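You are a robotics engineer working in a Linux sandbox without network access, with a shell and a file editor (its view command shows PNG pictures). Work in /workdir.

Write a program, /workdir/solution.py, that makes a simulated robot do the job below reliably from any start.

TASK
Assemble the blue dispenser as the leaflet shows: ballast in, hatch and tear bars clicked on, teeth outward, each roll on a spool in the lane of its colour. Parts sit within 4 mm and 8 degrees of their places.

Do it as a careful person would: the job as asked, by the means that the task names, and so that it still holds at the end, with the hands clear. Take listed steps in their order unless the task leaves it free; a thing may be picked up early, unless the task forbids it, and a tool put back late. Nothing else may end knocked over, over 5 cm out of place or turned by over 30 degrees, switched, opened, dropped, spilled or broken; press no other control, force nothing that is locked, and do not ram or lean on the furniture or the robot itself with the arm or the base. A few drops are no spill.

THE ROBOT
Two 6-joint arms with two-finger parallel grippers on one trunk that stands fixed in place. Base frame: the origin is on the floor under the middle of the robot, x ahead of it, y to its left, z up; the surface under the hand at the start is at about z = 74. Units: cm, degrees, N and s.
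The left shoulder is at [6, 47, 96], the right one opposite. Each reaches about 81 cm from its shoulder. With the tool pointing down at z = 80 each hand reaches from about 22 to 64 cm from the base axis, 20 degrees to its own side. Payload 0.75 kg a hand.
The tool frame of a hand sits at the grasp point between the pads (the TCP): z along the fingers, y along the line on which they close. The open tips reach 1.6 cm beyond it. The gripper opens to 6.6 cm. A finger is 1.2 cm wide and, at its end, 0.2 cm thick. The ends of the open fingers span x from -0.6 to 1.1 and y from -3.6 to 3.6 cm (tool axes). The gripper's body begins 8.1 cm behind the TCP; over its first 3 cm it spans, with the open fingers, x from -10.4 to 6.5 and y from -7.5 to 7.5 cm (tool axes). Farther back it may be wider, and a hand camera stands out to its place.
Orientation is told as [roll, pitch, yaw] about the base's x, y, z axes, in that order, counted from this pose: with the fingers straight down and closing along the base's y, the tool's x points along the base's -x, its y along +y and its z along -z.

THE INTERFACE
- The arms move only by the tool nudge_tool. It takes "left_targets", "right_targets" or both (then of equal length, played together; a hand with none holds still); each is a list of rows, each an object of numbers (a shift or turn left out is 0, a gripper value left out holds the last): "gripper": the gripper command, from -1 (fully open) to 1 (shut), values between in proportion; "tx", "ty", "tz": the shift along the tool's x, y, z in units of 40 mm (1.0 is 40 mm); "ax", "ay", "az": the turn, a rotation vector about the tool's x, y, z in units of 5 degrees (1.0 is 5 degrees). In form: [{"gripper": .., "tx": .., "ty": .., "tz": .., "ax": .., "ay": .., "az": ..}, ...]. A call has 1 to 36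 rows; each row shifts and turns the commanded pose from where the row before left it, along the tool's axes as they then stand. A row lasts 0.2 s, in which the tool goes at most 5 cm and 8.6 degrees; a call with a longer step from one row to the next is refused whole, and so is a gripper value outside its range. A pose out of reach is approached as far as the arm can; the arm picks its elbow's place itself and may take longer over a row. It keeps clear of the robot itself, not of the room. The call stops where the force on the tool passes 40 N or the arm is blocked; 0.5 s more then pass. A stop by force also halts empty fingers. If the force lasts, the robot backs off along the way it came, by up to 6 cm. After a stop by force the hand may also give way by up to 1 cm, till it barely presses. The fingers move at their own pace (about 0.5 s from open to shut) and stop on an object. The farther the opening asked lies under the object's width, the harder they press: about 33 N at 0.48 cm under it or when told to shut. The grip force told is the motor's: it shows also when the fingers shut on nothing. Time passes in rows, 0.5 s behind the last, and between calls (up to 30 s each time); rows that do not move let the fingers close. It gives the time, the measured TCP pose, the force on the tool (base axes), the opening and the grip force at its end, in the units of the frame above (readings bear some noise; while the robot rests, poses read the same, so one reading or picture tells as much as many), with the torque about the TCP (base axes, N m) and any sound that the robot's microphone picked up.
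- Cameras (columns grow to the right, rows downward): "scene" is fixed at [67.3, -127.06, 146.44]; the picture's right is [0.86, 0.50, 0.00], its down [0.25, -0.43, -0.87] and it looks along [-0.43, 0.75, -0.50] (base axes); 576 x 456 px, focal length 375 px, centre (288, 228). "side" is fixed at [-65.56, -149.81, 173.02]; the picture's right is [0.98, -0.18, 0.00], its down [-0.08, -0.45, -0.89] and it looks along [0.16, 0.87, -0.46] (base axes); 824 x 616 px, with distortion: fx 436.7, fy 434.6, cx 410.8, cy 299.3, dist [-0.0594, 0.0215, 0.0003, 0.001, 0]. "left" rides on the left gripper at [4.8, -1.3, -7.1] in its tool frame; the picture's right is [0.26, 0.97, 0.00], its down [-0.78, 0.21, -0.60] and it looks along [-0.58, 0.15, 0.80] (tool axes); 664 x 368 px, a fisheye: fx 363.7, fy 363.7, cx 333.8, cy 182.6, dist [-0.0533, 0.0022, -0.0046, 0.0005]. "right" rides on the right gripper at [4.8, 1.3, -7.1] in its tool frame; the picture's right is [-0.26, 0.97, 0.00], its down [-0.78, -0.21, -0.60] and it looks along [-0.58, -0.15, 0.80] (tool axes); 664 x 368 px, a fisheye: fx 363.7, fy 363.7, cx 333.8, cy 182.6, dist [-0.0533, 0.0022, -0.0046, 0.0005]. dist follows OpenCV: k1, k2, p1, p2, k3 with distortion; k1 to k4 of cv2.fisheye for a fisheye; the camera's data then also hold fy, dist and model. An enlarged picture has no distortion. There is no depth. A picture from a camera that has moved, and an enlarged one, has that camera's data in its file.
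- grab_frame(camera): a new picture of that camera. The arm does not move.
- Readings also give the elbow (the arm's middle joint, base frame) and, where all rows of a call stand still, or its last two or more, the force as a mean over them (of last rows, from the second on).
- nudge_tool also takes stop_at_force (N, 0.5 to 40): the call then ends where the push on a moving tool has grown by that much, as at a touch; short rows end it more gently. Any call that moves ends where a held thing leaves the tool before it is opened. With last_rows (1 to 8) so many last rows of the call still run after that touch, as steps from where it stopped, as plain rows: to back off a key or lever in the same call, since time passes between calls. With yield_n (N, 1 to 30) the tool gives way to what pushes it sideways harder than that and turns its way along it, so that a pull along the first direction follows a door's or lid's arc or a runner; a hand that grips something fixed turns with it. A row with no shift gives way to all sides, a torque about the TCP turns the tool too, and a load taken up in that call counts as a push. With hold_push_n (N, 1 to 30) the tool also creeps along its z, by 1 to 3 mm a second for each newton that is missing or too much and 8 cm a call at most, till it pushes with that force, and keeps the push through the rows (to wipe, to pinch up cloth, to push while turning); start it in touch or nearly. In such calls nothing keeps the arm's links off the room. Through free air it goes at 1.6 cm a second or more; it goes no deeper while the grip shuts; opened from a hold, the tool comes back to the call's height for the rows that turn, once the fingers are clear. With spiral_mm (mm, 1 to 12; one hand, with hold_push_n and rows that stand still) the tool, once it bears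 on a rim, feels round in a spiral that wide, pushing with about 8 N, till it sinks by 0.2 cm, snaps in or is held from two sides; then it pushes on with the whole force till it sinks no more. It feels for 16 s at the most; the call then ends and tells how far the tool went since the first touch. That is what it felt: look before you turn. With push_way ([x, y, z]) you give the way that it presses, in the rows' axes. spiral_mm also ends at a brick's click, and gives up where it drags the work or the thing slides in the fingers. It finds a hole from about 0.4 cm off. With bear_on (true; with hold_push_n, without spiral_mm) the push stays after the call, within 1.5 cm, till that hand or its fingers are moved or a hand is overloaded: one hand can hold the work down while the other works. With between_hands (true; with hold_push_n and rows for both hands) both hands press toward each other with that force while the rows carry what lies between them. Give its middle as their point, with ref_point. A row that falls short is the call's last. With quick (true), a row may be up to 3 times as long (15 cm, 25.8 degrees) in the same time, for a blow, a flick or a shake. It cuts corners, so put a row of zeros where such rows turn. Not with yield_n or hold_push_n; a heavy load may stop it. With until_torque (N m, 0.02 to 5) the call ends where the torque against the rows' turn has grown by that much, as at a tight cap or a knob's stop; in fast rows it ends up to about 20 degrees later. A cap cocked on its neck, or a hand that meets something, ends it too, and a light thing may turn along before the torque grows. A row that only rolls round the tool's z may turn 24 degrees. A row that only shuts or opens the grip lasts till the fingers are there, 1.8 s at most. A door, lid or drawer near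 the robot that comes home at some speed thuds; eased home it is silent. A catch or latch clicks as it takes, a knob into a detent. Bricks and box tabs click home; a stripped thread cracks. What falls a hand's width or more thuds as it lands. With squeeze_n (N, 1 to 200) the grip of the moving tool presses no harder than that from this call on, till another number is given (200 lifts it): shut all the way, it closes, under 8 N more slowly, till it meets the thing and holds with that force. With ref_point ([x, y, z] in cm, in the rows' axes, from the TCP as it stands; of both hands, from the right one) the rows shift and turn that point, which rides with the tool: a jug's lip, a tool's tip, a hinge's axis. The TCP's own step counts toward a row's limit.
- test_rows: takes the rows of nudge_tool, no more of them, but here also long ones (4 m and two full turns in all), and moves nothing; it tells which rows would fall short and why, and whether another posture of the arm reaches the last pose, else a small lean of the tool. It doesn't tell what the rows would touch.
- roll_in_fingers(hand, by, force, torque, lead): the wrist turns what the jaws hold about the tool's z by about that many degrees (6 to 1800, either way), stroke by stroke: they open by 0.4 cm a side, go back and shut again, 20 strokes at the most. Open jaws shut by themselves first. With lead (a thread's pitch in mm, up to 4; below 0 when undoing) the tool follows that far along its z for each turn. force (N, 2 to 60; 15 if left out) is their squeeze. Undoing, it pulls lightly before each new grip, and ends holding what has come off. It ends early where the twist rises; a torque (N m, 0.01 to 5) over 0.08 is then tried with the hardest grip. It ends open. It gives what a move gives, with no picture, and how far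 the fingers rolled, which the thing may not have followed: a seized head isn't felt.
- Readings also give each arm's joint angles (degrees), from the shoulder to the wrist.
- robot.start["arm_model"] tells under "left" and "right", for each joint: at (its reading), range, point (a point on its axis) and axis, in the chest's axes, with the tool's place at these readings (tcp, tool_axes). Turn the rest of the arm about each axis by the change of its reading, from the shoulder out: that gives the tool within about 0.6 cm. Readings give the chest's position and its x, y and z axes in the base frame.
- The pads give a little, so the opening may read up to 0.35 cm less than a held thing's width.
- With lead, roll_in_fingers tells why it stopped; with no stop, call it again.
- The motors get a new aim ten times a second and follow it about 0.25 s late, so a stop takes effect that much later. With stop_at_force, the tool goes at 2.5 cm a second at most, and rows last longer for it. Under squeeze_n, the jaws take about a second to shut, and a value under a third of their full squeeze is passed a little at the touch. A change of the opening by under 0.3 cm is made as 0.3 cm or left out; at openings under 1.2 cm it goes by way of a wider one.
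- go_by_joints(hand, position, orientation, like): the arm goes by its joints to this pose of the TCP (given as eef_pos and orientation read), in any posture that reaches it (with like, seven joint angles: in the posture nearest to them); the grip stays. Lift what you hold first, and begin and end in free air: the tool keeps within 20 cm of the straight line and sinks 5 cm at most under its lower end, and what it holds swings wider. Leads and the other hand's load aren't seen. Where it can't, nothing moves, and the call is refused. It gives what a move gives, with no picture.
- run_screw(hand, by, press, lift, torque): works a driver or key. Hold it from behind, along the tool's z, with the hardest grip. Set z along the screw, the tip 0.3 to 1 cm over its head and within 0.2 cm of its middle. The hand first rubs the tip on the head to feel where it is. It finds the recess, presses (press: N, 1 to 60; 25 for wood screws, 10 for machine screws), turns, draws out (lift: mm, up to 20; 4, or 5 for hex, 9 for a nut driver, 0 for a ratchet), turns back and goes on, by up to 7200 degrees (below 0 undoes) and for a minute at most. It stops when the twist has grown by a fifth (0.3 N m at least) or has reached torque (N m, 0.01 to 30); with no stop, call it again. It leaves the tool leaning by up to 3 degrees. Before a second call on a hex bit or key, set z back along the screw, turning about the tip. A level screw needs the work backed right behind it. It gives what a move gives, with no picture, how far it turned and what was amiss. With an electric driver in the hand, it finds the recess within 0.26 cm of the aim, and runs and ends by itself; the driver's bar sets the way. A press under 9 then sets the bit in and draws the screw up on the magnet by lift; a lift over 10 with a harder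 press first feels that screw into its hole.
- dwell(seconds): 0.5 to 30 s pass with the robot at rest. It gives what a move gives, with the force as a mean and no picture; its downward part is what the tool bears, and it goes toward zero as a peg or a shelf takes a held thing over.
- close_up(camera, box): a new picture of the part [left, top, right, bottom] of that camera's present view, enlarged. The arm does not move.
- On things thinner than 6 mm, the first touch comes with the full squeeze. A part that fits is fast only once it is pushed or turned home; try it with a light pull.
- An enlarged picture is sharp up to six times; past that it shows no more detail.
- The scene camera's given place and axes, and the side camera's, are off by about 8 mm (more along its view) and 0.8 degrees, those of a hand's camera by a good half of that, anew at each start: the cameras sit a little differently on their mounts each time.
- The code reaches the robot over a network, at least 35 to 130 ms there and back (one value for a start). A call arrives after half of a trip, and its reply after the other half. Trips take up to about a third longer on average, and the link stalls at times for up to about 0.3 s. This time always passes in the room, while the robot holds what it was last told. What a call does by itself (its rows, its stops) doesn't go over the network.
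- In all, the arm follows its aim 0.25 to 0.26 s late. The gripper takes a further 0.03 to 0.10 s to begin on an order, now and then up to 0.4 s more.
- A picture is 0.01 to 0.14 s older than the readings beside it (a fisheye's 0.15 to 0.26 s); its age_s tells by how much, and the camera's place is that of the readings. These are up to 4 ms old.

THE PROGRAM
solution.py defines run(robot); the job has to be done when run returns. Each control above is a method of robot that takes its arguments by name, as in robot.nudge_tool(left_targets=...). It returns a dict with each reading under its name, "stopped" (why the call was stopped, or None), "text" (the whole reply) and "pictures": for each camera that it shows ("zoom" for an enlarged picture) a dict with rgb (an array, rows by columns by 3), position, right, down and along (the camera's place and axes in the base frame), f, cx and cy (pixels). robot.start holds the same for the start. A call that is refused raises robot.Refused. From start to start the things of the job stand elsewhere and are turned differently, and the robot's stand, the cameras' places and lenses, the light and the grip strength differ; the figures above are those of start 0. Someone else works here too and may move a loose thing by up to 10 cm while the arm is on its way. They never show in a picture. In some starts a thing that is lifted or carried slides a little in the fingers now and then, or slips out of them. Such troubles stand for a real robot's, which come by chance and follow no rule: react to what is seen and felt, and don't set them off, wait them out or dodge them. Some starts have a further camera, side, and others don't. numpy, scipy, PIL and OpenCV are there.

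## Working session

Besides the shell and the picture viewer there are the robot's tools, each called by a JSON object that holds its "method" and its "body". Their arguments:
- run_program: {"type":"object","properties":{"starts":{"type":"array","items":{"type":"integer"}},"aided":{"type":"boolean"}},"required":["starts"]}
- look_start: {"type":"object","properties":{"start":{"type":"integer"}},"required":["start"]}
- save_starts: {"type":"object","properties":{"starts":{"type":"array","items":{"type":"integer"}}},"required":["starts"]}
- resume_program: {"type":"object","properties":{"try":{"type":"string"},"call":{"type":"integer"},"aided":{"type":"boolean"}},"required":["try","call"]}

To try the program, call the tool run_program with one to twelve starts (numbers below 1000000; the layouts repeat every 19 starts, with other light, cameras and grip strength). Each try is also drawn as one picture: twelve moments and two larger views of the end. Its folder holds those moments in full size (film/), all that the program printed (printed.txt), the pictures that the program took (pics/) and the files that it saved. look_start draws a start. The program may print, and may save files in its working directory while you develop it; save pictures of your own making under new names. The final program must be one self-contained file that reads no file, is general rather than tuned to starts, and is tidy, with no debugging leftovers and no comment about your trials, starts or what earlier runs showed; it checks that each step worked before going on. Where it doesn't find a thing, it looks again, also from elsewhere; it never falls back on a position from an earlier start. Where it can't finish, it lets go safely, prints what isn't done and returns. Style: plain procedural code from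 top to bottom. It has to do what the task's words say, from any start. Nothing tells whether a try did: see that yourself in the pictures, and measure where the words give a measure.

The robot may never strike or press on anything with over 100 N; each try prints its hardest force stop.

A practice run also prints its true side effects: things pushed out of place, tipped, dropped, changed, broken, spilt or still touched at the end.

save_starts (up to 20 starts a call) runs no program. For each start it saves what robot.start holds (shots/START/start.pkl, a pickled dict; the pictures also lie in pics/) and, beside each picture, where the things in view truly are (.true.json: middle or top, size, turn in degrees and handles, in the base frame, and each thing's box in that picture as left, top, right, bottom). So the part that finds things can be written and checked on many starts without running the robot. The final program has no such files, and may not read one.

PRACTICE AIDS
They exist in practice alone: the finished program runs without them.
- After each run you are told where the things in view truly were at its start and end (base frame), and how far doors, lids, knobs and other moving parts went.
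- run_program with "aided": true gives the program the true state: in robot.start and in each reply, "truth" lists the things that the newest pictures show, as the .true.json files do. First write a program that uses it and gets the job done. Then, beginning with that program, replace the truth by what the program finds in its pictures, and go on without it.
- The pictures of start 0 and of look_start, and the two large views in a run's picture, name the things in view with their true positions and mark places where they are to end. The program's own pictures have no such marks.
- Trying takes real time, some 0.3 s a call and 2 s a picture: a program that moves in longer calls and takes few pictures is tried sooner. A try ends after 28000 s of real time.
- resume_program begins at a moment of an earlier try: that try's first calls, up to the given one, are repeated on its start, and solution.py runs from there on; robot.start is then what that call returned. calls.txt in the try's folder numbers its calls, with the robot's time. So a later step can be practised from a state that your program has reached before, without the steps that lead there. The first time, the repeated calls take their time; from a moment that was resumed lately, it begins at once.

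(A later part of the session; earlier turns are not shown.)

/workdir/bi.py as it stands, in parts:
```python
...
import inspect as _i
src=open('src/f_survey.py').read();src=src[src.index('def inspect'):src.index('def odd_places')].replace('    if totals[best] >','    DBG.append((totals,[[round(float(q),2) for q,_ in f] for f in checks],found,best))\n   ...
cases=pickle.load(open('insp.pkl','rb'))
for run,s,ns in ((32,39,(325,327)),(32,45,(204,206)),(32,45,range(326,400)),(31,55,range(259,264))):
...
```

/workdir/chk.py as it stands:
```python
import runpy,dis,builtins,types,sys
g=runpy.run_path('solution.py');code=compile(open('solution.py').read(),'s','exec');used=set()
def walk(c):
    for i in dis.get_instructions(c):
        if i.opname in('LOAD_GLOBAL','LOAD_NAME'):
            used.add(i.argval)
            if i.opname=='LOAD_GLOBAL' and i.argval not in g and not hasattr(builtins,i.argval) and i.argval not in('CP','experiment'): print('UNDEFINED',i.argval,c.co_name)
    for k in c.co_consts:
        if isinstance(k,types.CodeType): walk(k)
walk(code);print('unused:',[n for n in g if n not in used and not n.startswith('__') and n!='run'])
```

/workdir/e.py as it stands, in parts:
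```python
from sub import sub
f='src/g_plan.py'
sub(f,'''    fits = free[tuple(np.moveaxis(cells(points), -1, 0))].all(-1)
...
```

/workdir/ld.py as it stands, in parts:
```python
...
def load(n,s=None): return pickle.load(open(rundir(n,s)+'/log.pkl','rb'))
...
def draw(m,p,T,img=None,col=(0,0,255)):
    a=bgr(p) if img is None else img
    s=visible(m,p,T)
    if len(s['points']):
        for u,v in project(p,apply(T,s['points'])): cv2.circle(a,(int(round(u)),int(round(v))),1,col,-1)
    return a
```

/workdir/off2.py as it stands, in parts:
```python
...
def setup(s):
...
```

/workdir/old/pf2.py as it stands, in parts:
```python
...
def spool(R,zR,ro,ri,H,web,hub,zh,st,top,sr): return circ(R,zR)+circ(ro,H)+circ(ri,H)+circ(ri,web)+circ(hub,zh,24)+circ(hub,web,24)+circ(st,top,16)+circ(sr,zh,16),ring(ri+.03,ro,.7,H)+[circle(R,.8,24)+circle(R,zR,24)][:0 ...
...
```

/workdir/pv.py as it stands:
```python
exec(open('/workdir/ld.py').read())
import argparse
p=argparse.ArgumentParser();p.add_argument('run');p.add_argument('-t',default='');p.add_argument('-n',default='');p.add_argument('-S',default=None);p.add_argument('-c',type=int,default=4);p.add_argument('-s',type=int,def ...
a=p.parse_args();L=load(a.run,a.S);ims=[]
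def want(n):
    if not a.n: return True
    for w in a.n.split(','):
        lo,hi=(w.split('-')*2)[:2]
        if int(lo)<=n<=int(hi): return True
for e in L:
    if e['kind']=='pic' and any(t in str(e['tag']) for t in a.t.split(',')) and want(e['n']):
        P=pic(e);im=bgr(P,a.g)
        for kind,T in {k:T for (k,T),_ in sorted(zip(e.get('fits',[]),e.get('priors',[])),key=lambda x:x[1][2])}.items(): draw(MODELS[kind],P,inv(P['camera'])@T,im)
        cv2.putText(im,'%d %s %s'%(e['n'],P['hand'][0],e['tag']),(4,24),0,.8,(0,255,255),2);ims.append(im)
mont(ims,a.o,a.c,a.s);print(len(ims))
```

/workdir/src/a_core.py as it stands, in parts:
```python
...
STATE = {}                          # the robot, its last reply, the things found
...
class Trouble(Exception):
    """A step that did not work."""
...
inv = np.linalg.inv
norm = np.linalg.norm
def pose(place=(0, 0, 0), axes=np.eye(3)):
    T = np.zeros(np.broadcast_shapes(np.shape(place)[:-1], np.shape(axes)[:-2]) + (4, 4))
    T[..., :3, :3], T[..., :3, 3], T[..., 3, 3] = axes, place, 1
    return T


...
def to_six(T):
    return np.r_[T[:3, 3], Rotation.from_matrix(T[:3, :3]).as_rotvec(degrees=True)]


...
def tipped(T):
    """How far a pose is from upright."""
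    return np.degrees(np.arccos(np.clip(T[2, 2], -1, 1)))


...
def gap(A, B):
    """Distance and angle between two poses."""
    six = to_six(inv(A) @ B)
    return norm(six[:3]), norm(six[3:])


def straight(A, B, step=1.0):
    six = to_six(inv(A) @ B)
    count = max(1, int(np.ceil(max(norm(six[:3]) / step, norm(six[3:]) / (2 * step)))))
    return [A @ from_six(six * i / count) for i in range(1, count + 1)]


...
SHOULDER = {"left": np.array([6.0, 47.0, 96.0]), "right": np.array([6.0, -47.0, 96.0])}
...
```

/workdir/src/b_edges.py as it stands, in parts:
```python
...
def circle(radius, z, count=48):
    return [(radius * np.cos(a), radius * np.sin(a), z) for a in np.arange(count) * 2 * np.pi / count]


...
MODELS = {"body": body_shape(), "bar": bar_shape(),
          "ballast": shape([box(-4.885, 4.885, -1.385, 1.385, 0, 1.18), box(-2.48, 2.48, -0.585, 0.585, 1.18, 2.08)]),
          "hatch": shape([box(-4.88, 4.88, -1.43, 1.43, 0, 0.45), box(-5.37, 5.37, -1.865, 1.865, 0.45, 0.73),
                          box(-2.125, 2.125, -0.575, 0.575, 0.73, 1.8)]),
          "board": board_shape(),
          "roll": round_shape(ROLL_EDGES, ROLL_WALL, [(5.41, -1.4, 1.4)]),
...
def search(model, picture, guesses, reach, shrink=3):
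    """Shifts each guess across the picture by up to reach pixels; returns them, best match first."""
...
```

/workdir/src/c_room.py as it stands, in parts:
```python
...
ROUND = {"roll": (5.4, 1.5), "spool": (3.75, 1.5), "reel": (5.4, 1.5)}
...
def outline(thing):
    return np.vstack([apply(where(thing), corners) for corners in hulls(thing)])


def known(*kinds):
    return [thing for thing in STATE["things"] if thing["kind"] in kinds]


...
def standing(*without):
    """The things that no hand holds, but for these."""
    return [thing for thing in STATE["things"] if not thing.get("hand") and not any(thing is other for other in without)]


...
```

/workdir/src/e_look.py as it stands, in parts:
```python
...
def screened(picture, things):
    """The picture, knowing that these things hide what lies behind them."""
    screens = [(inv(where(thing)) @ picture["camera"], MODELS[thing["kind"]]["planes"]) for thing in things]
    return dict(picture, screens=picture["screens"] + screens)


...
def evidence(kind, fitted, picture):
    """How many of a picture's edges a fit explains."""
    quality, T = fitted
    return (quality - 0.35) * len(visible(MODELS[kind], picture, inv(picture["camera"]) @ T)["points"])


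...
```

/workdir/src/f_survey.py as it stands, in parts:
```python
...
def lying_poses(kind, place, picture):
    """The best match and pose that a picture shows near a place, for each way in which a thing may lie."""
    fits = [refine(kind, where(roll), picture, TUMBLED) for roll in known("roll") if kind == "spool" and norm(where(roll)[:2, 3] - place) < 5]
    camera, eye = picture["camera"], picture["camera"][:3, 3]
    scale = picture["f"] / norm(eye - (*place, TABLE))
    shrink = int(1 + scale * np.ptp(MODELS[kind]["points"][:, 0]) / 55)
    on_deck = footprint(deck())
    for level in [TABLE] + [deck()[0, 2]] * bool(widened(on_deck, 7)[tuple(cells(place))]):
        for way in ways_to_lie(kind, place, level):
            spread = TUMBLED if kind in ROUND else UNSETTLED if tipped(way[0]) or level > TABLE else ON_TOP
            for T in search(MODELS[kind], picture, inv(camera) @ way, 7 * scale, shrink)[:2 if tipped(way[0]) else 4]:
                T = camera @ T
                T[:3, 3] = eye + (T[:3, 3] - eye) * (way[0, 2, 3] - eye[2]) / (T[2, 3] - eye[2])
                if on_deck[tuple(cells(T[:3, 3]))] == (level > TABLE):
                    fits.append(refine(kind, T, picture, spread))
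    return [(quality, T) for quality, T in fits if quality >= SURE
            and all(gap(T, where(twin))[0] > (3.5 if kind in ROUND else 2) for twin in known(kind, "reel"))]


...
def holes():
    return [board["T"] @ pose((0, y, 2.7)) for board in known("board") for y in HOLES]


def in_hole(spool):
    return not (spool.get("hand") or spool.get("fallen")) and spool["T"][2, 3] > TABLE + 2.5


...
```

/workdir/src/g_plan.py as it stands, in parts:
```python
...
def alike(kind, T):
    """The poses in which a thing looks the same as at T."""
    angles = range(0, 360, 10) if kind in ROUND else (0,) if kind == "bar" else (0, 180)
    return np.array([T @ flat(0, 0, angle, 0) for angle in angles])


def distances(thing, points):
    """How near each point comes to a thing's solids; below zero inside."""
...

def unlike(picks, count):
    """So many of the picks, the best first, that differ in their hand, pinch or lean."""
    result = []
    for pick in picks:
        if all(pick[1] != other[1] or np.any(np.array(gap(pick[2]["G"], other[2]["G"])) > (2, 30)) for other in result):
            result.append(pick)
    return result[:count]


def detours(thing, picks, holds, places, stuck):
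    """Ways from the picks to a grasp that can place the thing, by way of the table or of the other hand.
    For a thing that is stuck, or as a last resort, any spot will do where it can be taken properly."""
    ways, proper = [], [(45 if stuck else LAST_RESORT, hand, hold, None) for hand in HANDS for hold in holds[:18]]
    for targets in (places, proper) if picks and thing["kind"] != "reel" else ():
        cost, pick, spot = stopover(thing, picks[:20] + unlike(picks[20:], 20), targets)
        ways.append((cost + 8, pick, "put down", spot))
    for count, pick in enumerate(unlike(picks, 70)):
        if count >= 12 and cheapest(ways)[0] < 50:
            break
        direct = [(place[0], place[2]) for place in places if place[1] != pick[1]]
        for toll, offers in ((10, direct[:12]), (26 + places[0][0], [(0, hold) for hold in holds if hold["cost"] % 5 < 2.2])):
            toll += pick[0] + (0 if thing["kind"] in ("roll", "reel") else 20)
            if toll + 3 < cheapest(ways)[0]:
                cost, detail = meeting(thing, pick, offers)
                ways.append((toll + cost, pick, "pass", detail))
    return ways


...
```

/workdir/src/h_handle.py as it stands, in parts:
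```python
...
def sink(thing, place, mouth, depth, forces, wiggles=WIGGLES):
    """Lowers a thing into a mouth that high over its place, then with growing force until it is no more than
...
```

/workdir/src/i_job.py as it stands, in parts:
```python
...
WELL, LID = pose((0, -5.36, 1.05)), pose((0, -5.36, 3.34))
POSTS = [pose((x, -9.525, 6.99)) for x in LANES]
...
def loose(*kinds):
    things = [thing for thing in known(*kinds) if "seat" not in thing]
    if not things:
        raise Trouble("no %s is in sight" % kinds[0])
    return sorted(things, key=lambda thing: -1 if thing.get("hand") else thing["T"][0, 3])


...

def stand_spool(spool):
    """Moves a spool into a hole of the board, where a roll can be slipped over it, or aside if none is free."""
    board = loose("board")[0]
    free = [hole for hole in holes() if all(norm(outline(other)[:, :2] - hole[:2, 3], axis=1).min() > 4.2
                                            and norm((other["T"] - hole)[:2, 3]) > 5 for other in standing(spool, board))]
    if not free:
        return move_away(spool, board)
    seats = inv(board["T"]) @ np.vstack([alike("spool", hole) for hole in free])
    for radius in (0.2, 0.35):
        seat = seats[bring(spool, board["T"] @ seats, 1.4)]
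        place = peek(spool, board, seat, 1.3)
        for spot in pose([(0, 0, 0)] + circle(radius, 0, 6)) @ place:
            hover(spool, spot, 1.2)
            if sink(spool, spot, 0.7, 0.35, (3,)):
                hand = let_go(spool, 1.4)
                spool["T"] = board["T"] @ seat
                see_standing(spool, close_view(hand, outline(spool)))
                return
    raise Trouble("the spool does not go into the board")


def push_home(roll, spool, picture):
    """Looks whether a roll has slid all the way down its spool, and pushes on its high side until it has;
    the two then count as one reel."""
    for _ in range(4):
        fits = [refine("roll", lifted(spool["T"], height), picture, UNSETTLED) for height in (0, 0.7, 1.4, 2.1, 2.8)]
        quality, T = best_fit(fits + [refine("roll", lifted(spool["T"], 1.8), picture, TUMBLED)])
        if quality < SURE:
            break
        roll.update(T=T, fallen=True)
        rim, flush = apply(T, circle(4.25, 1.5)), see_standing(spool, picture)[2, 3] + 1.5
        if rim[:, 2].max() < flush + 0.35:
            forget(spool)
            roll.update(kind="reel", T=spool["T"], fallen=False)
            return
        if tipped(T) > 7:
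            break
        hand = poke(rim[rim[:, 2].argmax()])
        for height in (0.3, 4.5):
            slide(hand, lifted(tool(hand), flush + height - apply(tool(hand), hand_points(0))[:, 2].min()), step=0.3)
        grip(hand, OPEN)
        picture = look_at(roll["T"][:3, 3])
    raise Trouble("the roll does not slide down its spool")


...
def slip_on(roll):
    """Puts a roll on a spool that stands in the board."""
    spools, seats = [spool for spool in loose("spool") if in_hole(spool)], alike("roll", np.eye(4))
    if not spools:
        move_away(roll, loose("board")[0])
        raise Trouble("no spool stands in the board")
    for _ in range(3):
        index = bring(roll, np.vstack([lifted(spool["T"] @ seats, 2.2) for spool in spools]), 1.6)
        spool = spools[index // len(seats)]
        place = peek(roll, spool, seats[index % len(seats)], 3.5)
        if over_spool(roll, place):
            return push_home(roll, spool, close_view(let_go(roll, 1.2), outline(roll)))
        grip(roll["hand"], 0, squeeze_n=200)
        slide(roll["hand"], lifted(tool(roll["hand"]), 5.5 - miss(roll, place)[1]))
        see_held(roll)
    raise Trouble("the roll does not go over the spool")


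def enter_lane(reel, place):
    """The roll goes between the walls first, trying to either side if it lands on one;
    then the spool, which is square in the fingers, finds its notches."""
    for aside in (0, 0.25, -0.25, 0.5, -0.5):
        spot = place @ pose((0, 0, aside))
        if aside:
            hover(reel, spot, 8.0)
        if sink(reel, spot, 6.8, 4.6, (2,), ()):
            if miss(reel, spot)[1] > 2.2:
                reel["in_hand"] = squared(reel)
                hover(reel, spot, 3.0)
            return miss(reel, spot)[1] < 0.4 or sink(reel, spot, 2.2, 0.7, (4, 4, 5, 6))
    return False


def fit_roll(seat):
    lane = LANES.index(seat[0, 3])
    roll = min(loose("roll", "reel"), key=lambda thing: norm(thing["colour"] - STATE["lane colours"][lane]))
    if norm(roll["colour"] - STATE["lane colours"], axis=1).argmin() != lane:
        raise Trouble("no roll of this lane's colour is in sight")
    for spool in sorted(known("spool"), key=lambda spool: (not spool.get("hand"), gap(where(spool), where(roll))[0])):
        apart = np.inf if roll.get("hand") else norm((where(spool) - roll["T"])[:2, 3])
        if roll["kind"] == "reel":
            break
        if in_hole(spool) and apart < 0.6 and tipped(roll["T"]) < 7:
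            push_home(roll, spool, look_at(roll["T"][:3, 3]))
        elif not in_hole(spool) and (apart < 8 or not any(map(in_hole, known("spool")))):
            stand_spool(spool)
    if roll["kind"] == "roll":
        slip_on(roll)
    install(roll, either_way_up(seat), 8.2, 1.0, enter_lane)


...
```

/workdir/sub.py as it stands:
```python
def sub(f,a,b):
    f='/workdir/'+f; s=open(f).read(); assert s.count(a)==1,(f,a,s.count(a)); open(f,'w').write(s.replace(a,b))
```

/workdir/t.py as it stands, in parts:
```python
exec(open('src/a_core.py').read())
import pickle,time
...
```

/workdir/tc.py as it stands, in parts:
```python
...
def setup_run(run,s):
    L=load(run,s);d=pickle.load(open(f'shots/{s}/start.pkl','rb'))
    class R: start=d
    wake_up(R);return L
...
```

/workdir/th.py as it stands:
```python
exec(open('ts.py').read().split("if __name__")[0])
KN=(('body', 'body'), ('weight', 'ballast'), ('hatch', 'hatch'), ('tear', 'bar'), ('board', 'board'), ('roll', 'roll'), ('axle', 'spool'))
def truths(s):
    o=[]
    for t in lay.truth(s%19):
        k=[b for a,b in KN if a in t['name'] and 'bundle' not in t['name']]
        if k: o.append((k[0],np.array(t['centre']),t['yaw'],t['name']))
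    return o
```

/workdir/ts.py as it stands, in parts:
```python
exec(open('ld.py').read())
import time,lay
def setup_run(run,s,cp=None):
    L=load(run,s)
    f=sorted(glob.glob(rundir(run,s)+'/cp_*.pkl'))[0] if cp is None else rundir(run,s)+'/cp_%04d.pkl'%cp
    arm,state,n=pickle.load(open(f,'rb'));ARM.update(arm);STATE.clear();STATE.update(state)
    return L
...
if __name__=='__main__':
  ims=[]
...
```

View /workdir/v/a.png

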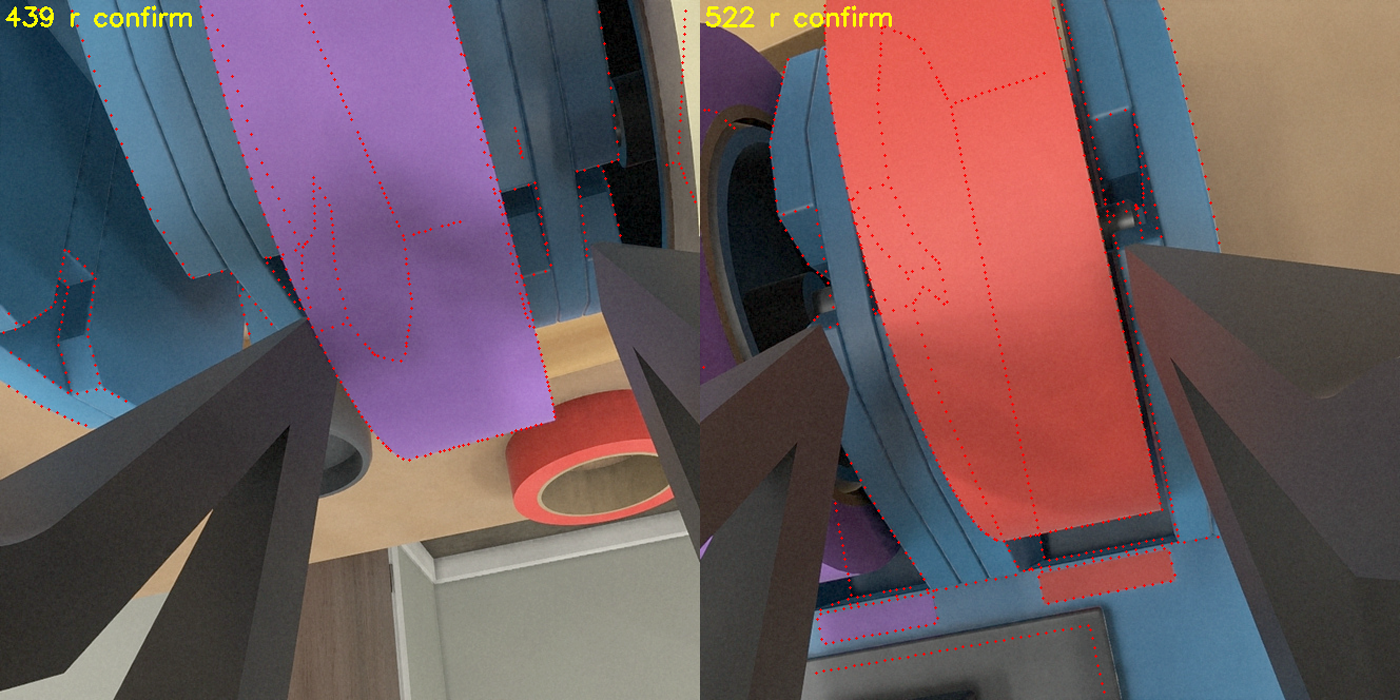

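```bash
cd /workdir && python3 - <<'E'
from sub import sub
sub('src/i_job.py', "sink(reel, spot, 6.8, 4.6, (2,), ())", "sink(reel, spot, 6.8, 5.3, (2, 3), ())")
sub('src/i_job.py', "        if tipped(T) > 7:\n            break", "        if rim[:, 2].max() > flush + 2.3:\n            break")
sub('src/i_job.py', '''def stand_spool(spool):
    """Moves a spool into a hole of the board, where a roll can be slipped over it, or aside if none is free."""
    board = loose("board")[0]
    free = [hole for hole in holes() if all(norm(outline(other)[:, :2] - hole[:2, 3], axis=1).min() > 4.2
                                            and norm((other["T"] - hole)[:2, 3]) > 5 for other in standing(spool, board))]
''', '''def room_for_roll(T, *without):
    """Whether nothing but the board and these things would be in the way of a roll lowered to T."""
    points = T[:3, 3] + np.vstack([circle(radius, z) for radius in (3.6, 4.6, 5.5) for z in (-1, 0.5, 2.5, 4.5)])
    return all(distances(other, points).min() > 0.1 for other in standing(*without) if other["kind"] != "board")


def ready_spools(roll):
    return [spool for spool in known("spool") if in_hole(spool) and room_for_roll(spool["T"], spool, roll)]


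def stand_spool(spool):
    """Moves a spool into a hole of the board, where a roll can be slipped over it, or aside if none is free."""
    board = loose("board")[0]
    free = [hole for hole in holes() if room_for_roll(hole, spool)]
''')
sub('src/i_job.py', '''    spools, seats = [spool for spool in loose("spool") if in_hole(spool)], alike("roll", np.eye(4))
''', '''    spools, seats = ready_spools(roll), alike("roll", np.eye(4))
''')
sub('src/i_job.py', '''        elif not in_hole(spool) and (apart < 8 or not any(map(in_hole, known("spool")))):
''', '''        elif (apart < 8 and not in_hole(spool)) or not ready_spools(roll):
''')
sub('src/i_job.py', 'raise Trouble("no spool stands in the board")', 'raise Trouble("no spool stands ready in the board")')
E
grep -n '"spool":\|"roll":\|"reel":' src/b_edges.py
cat > t8.py <<'E'
exec(open('off2.py').read().split("if __name__")[0])
for s in range(19):
    setup(s);b=known('body')[0]
    for t,p in zip(known('bar'),POSTS): t['T']=b['T']@p
    for t in known('hatch','ballast'): t['T']=b['T']@LID
    o=[]
    for h in holes():
        sp=[x for x in known('spool') if gap(x['T'],h)[0]<1]
        pts=h[:3,3]+np.vstack([circle(5.41,z) for z in (-1,.5,2.5,4.5)])
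        d,k=min((distances(x,pts).min(),x['kind']) for x in standing(*sp) if x['kind']!='board')
        o.append('%s %s %.1f %s'%('S' if sp else '-',room_for_roll(h,*sp),d,k))
    print(s,' | '.join(o))
E
python3 t8.py; sort -n o1.txt o2.txt | tail -9
```

```text
147:          "roll": round_shape(ROLL_EDGES, ROLL_WALL, [(5.41, -1.4, 1.4)]),
148:          "spool": round_shape(SPOOL_EDGES + [(3.75, 1.34)], tube(3.3, 3.62, -1.5, 1.5) + SPOOL_CORE
150:          "reel": round_shape(ROLL_EDGES + SPOOL_EDGES, tube(3.3, 5.41, -1.5, 1.5) + SPOOL_CORE,
0 S True 1.7 roll | - True 0.7 spool | S True 1.1 body
1 - True 2.0 ballast | - False -0.3 body | S True 2.0 ballast
2 S True 0.7 spool | S True 0.7 spool | S True 0.7 spool
3 S True 0.7 spool | S True 0.7 spool | S True 0.7 spool
4 S True 2.0 ballast | - True 0.7 spool | S True 1.0 roll
5 S True 0.7 spool | S True 0.7 spool | S True 0.7 spool
6 S True 0.7 spool | S True 0.7 spool | - True 0.7 spool
7 - True 0.7 spool | S True 0.7 spool | S True 0.7 spool
8 S True 0.7 spool | S True 0.7 spool | S True 0.7 spool
9 S True 0.7 roll | S True 0.7 spool | S True 0.6 body
10 S True 2.0 ballast | - True 0.7 spool | S True 1.0 roll
11 S True 0.7 spool | S True 0.7 spool | - True 0.7 spool
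12 S True 1.9 body | - True 0.7 spool | S True 2.0 ballast
13 S True 0.7 spool | S True 0.7 spool | S True 0.7 spool
14 S True 0.7 spool | S True 0.7 spool | S True 0.4 body
15 - False 0.1 body | S True 0.6 body | S True 0.7 spool
16 S True 0.7 spool | S True 0.7 spool | S True 0.7 spool
17 S True 0.7 spool | S True 0.7 spool | S True 0.7 spool
18 S True 0.7 spool | S True 0.7 spool | S True 0.7 spool
54 28 113 ballast none; near truth
55 28 117 ballast none; near truth
56 28 155 ballast ADD TRUE 189 [0.98, 0.91] tip 0/0 z 74.0 next [(64, 96)] 32s
57 29 250 bar ADD TRUE 104 [0.78, 0.97] tip 0/0 z 74.0 next [(51, 58)] 20s
58 29 352 roll ADD TRUE 486 [0.99, 0.98] tip 5/0 z 76.9 next [] 45s
59 29 356 spool ADD TRUE 346 [0.87, 0.74] tip 5/5 z 77.3 next [(136, 11)] 55s
60 31 272 spool ADD TRUE 633 [0.83, 0.78] tip 0/0 z 76.6 next [] 67s
61 31 276 spool ADD TRUE 663 [0.84, 0.84] tip 1/0 z 76.1 next [] 67s
62 31 318 spool ADD TRUE 680 [0.88, 0.79] tip 0/0 z 76.6 next [(58, 95)] 63s
```

```bash
cd /workdir && kill -- -$(cat /tmp/bash_jobs.1000/14461f533b00/pid); python3 - <<'E'
from sub import sub
sub('src/i_job.py', '''    """Whether nothing but the board and these things would be in the way of a roll lowered to T."""
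    points = T[:3, 3] + np.vstack([circle(radius, z) for radius in (3.6, 4.6, 5.5) for z in (-1, 0.5, 2.5, 4.5)])
    return all(distances(other, points).min() > 0.1 for other in standing(*without) if other["kind"] != "board")
''', '''    """How far a roll that is lowered to T keeps from everything but the board and these things."""
    points = T[:3, 3] + np.vstack([circle(radius, z) for radius in (3.6, 4.5, 5.4) for z in (-1, 0.5, 2.5, 4.5)])
    return min(distances(other, points).min() for other in standing(*without) if other["kind"] != "board")
''')
sub('src/i_job.py', 'room_for_roll(spool["T"], spool, roll)]', 'room_for_roll(spool["T"], spool, roll) > 0.2]')
sub('src/i_job.py', '''    free = [hole for hole in holes() if room_for_roll(hole, spool)]
''', '''    rooms = [room_for_roll(hole, spool) for hole in holes()]
    free = [hole for hole, room in zip(holes(), rooms) if room > max(0.2, max(rooms) / 2)]
''')
import pickle;print(len(pickle.load(open('insp.pkl','rb'))))
E
N=$(python3 -c "import pickle;print(len(pickle.load(open('insp.pkl','rb'))))"); python3 bi.py x $N $((N+1)) > o1.txt 2>&1 & python3 bi.py x $((N+2)) $((N+3)) > o2.txt 2>&1; wait; cat o1.txt o2.txt; python3 pv.py 27 -S 21 -n 218-224 -c 2 -s 600
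```

```text
116
116 39 325 bar ADD false 53 [0.96, 0.56] tip 63/90 z 78.8 next [(41, 90)] 30s
117 45 204 bar ADD TRUE 163 [0.8, 0.8] tip 64/63 z 74.7 next [(87, 86)] 34s
118 45 331 bar no  false 10 [0.53, 0.31] tip 85/0 z 75.7 next [] 22s
119 55 261 hatch ADD TRUE 257 [0.98, 0.9] tip 0/0 z 73.9 next [(86, 177)] 49s
4
```

View /workdir/v/a.png

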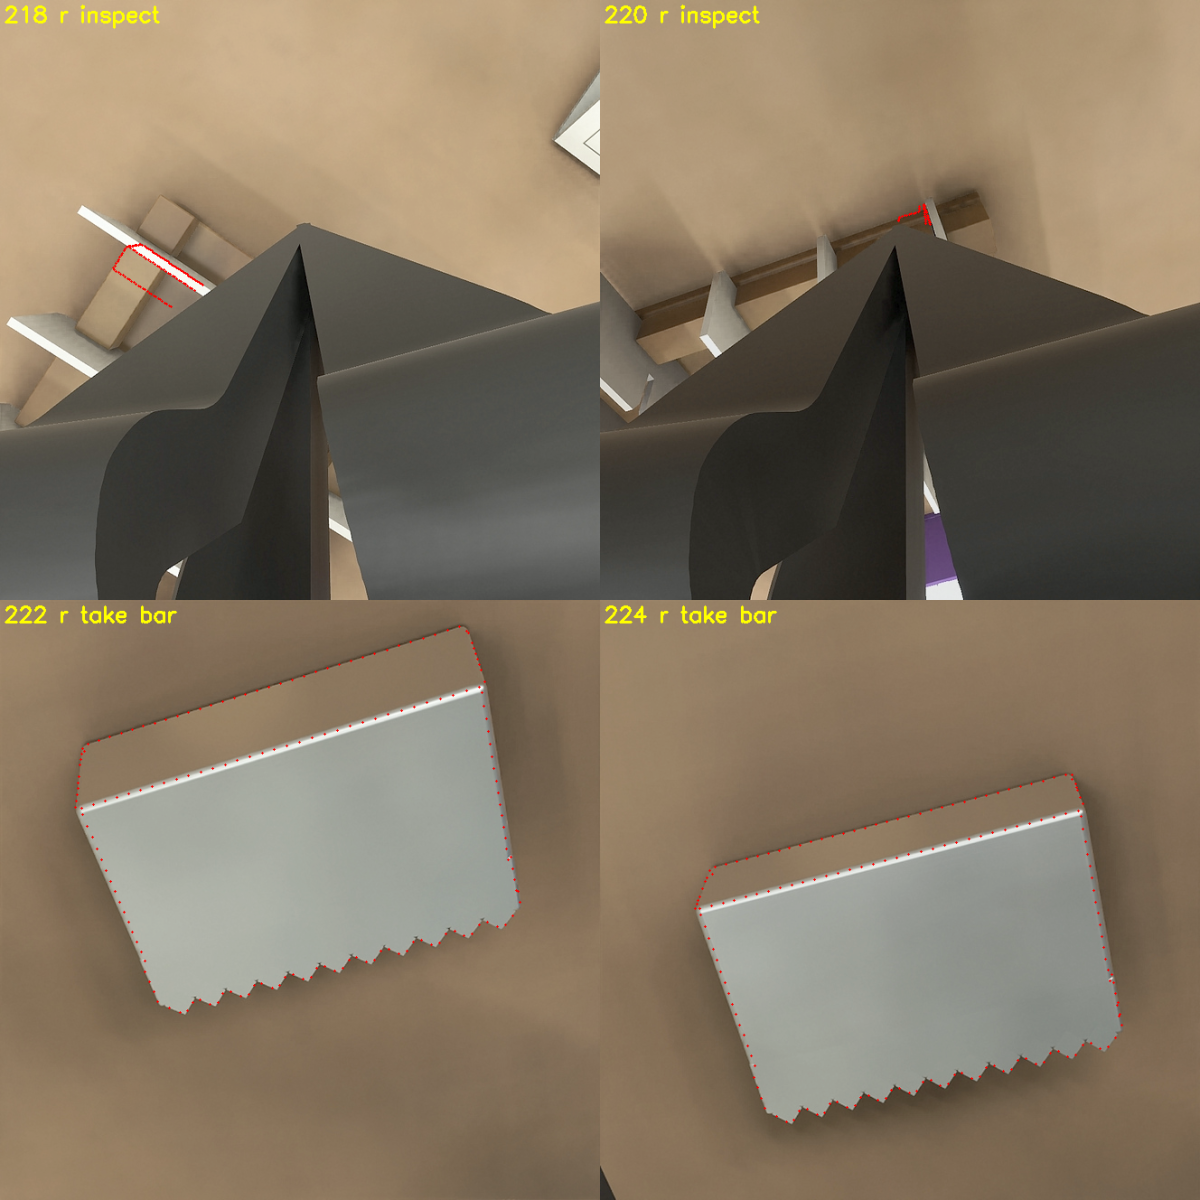

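```bash
cd /workdir && cat > t8.py <<'E'
exec(open('th.py').read())
L=setup_run(32,39,290)
e=[e for e in L if e['kind']=='pic' and e['n']==325][0]
STATE['things']=[dict(kind=k,T=T) for k,T,h in e['things']]
P=screened(pic(e),[t for t in STATE['things'] if t['kind']!='board'])
F=sorted([(evidence('bar',f,P),f[0],f[1]) for f in lying_poses('bar',np.array([46.23,5.05]),P)],key=lambda x:-x[0])
im=bgr(P)
for (ev,q,T),c in zip(F[:4],((0,0,255),(0,255,0),(0,255,255),(255,0,255))): print(ev,q,to_six(T),tipped(T));draw(MODELS['bar'],P,inv(P['camera'])@T,im,c)
cv2.imwrite('v/a.png',im)
E
python3 t8.py
```

```text
65.07542 0.78674775 [ 48.47   0.98  78.91 -82.49 -49.89  48.54] 92.48523398761118
63.18378 0.7827656 [  49.45    1.54   78.84   35.33  -67.52 -102.44] 64.7870876862609
57.370487 0.67412704 [48.67  2.03 78.25  0.86 -2.03 63.04] 2.0939877684520423
39.535633 0.70941484 [ 49.11   2.58  79.61 -20.38 -91.05 -22.52] 92.49323286591996
```

View /workdir/v/a.png

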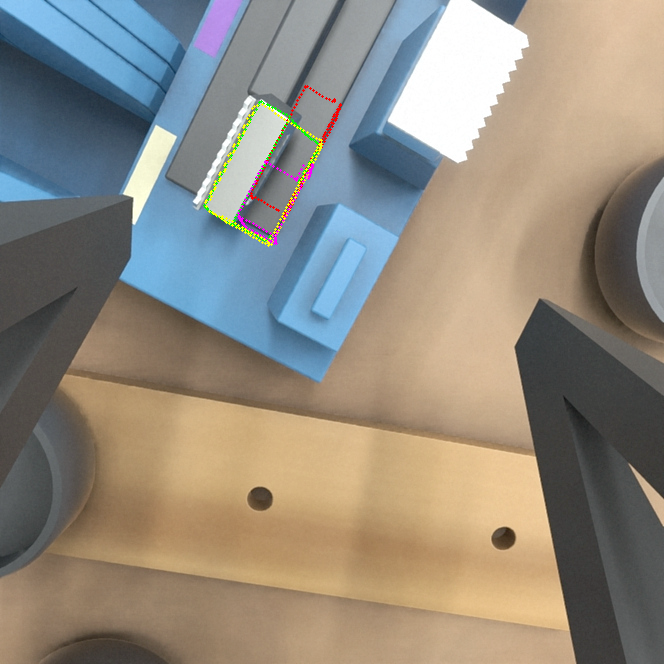

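```bash
cd /workdir && grep -n "search(" src/*.py && python3 - <<'E'
from sub import sub
sub('src/f_survey.py', '''            for T in search(MODELS[kind], picture, inv(camera) @ way, 7 * scale, shrink)[:2 if tipped(way[0]) else 4]:
''', '''            found = search(MODELS[kind], picture, inv(camera) @ way, 7 * scale, shrink)
            for T in unlike(found, found, 1, 20)[:2 if kind in ROUND else 4]:
''')
sub('src/g_plan.py', '''def unlike(picks, count):
    """So many of the picks, the best first, that differ in their hand, pinch or lean."""
    result = []
    for pick in picks:
        if all(pick[1] != other[1] or np.any(np.array(gap(pick[2]["G"], other[2]["G"])) > (2, 30)) for other in result):
            result.append(pick)
    return result[:count]
''', '''def varied(picks):
    """Those of the picks, the best first, that differ in their hand, pinch or lean."""
    return unlike(picks, [pose(SHOULDER[hand]) @ hold["G"] for _, hand, hold, _ in picks], 2, 30)
''')
sub('src/g_plan.py', "unlike(picks[20:], 20)", "varied(picks[20:])[:20]")
sub('src/g_plan.py', "unlike(picks, 70)", "varied(picks)[:70]")
sub('src/a_core.py', '''def straight(A, B''', '''def unlike(items, poses, distance, angle):
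    """The items whose poses differ by that distance or angle from those of all items kept before them."""
    kept = []
    for item, T in zip(items, poses):
        if all(np.any(np.array(gap(T, other)) > (distance, angle)) for _, other in kept):
            kept.append((item, T))
    return [item for item, _ in kept]


def straight(A, B''')
E
time python3 t8.py
```

```text
src/b_edges.py:298:def search(model, picture, guesses, reach, shrink=3):
src/d_calib.py:32:    quality, T = best_fit(fit(model, picture, T, (5, 5, 5, 0.25, 0.25, 0.25)) for T in search(model, picture, guesses, 60, 2)[:20])
src/d_calib.py:41:    for upright in search(MODELS["body"], picture, inv(camera) @ np.array(guesses), 130, 5)[:4]:
src/d_calib.py:42:        for T in [upright] + search(MODELS["body"], picture, upright @ leans @ pose((0, 0, -5)), 30, 4)[:3]:
src/f_survey.py:186:            for T in search(MODELS[kind], picture, inv(camera) @ way, 7 * scale, shrink)[:2 if tipped(way[0]) else 4]:
65.83532 0.7889021 [  49.44    1.54   78.86   35.04  -67.54 -102.35] 64.7130925330881
55.807148 0.7100461 [48.67  1.96 78.16 -1.85 -1.88 64.61] 2.500669628978047
55.30056 0.8186488 [ 48.76   1.66  78.83 -81.85 -52.09  46.4 ] 93.3948206958564
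40.32846 0.7615149 [  47.64    5.96   78.8    43.5   -60.89 -107.39] 62.665203963996525
real	0m17.300s
user	0m17.380s
sys	0m0.116s
```

```bash
cd /workdir && cat x.py && cat build.sh && wc -l src/*.py && ls
```

```text
STOP_AT_RECOVER = 4
#!/bin/bash
# build.sh files... : sources + dev harness + experiment
cd /workdir; cat src/[a-z]_*.py "$@" > solution.py; python3 chk.py
   313 src/a_core.py
   341 src/b_edges.py
   157 src/c_room.py
   153 src/d_calib.py
    99 src/e_look.py
   269 src/f_survey.py
   264 src/g_plan.py
   295 src/h_handle.py
   228 src/i_job.py
  2119 total
b0.txt
b1.txt
bi.py
build.sh
chk.py
ck.py
cp.py
dev.py
e.py
e1.txt
e2.txt
exp.py
fake.py
inj.py
insp.pkl
lay.py
lay2.py
ld.py
lg.py
mkb.py
mkcp.py
mont.py
o1.txt
o2.txt
off1.py
off2.py
old
os.py
pfit.py
ph.py
pics
pv.py
pw.py
rl.py
runs
shots
solution.py
src
start0
sub.py
t.py
t3.py
t5.py
t6.py
t7.py
t8.py
t9.py
tc.py
tf.py
th.py
tr.sh
ts.py
ts2.py
ts3.py
ts4.py
ts5.py
v
x.py
x3.py
x4.py
x6.py
xa.py
```

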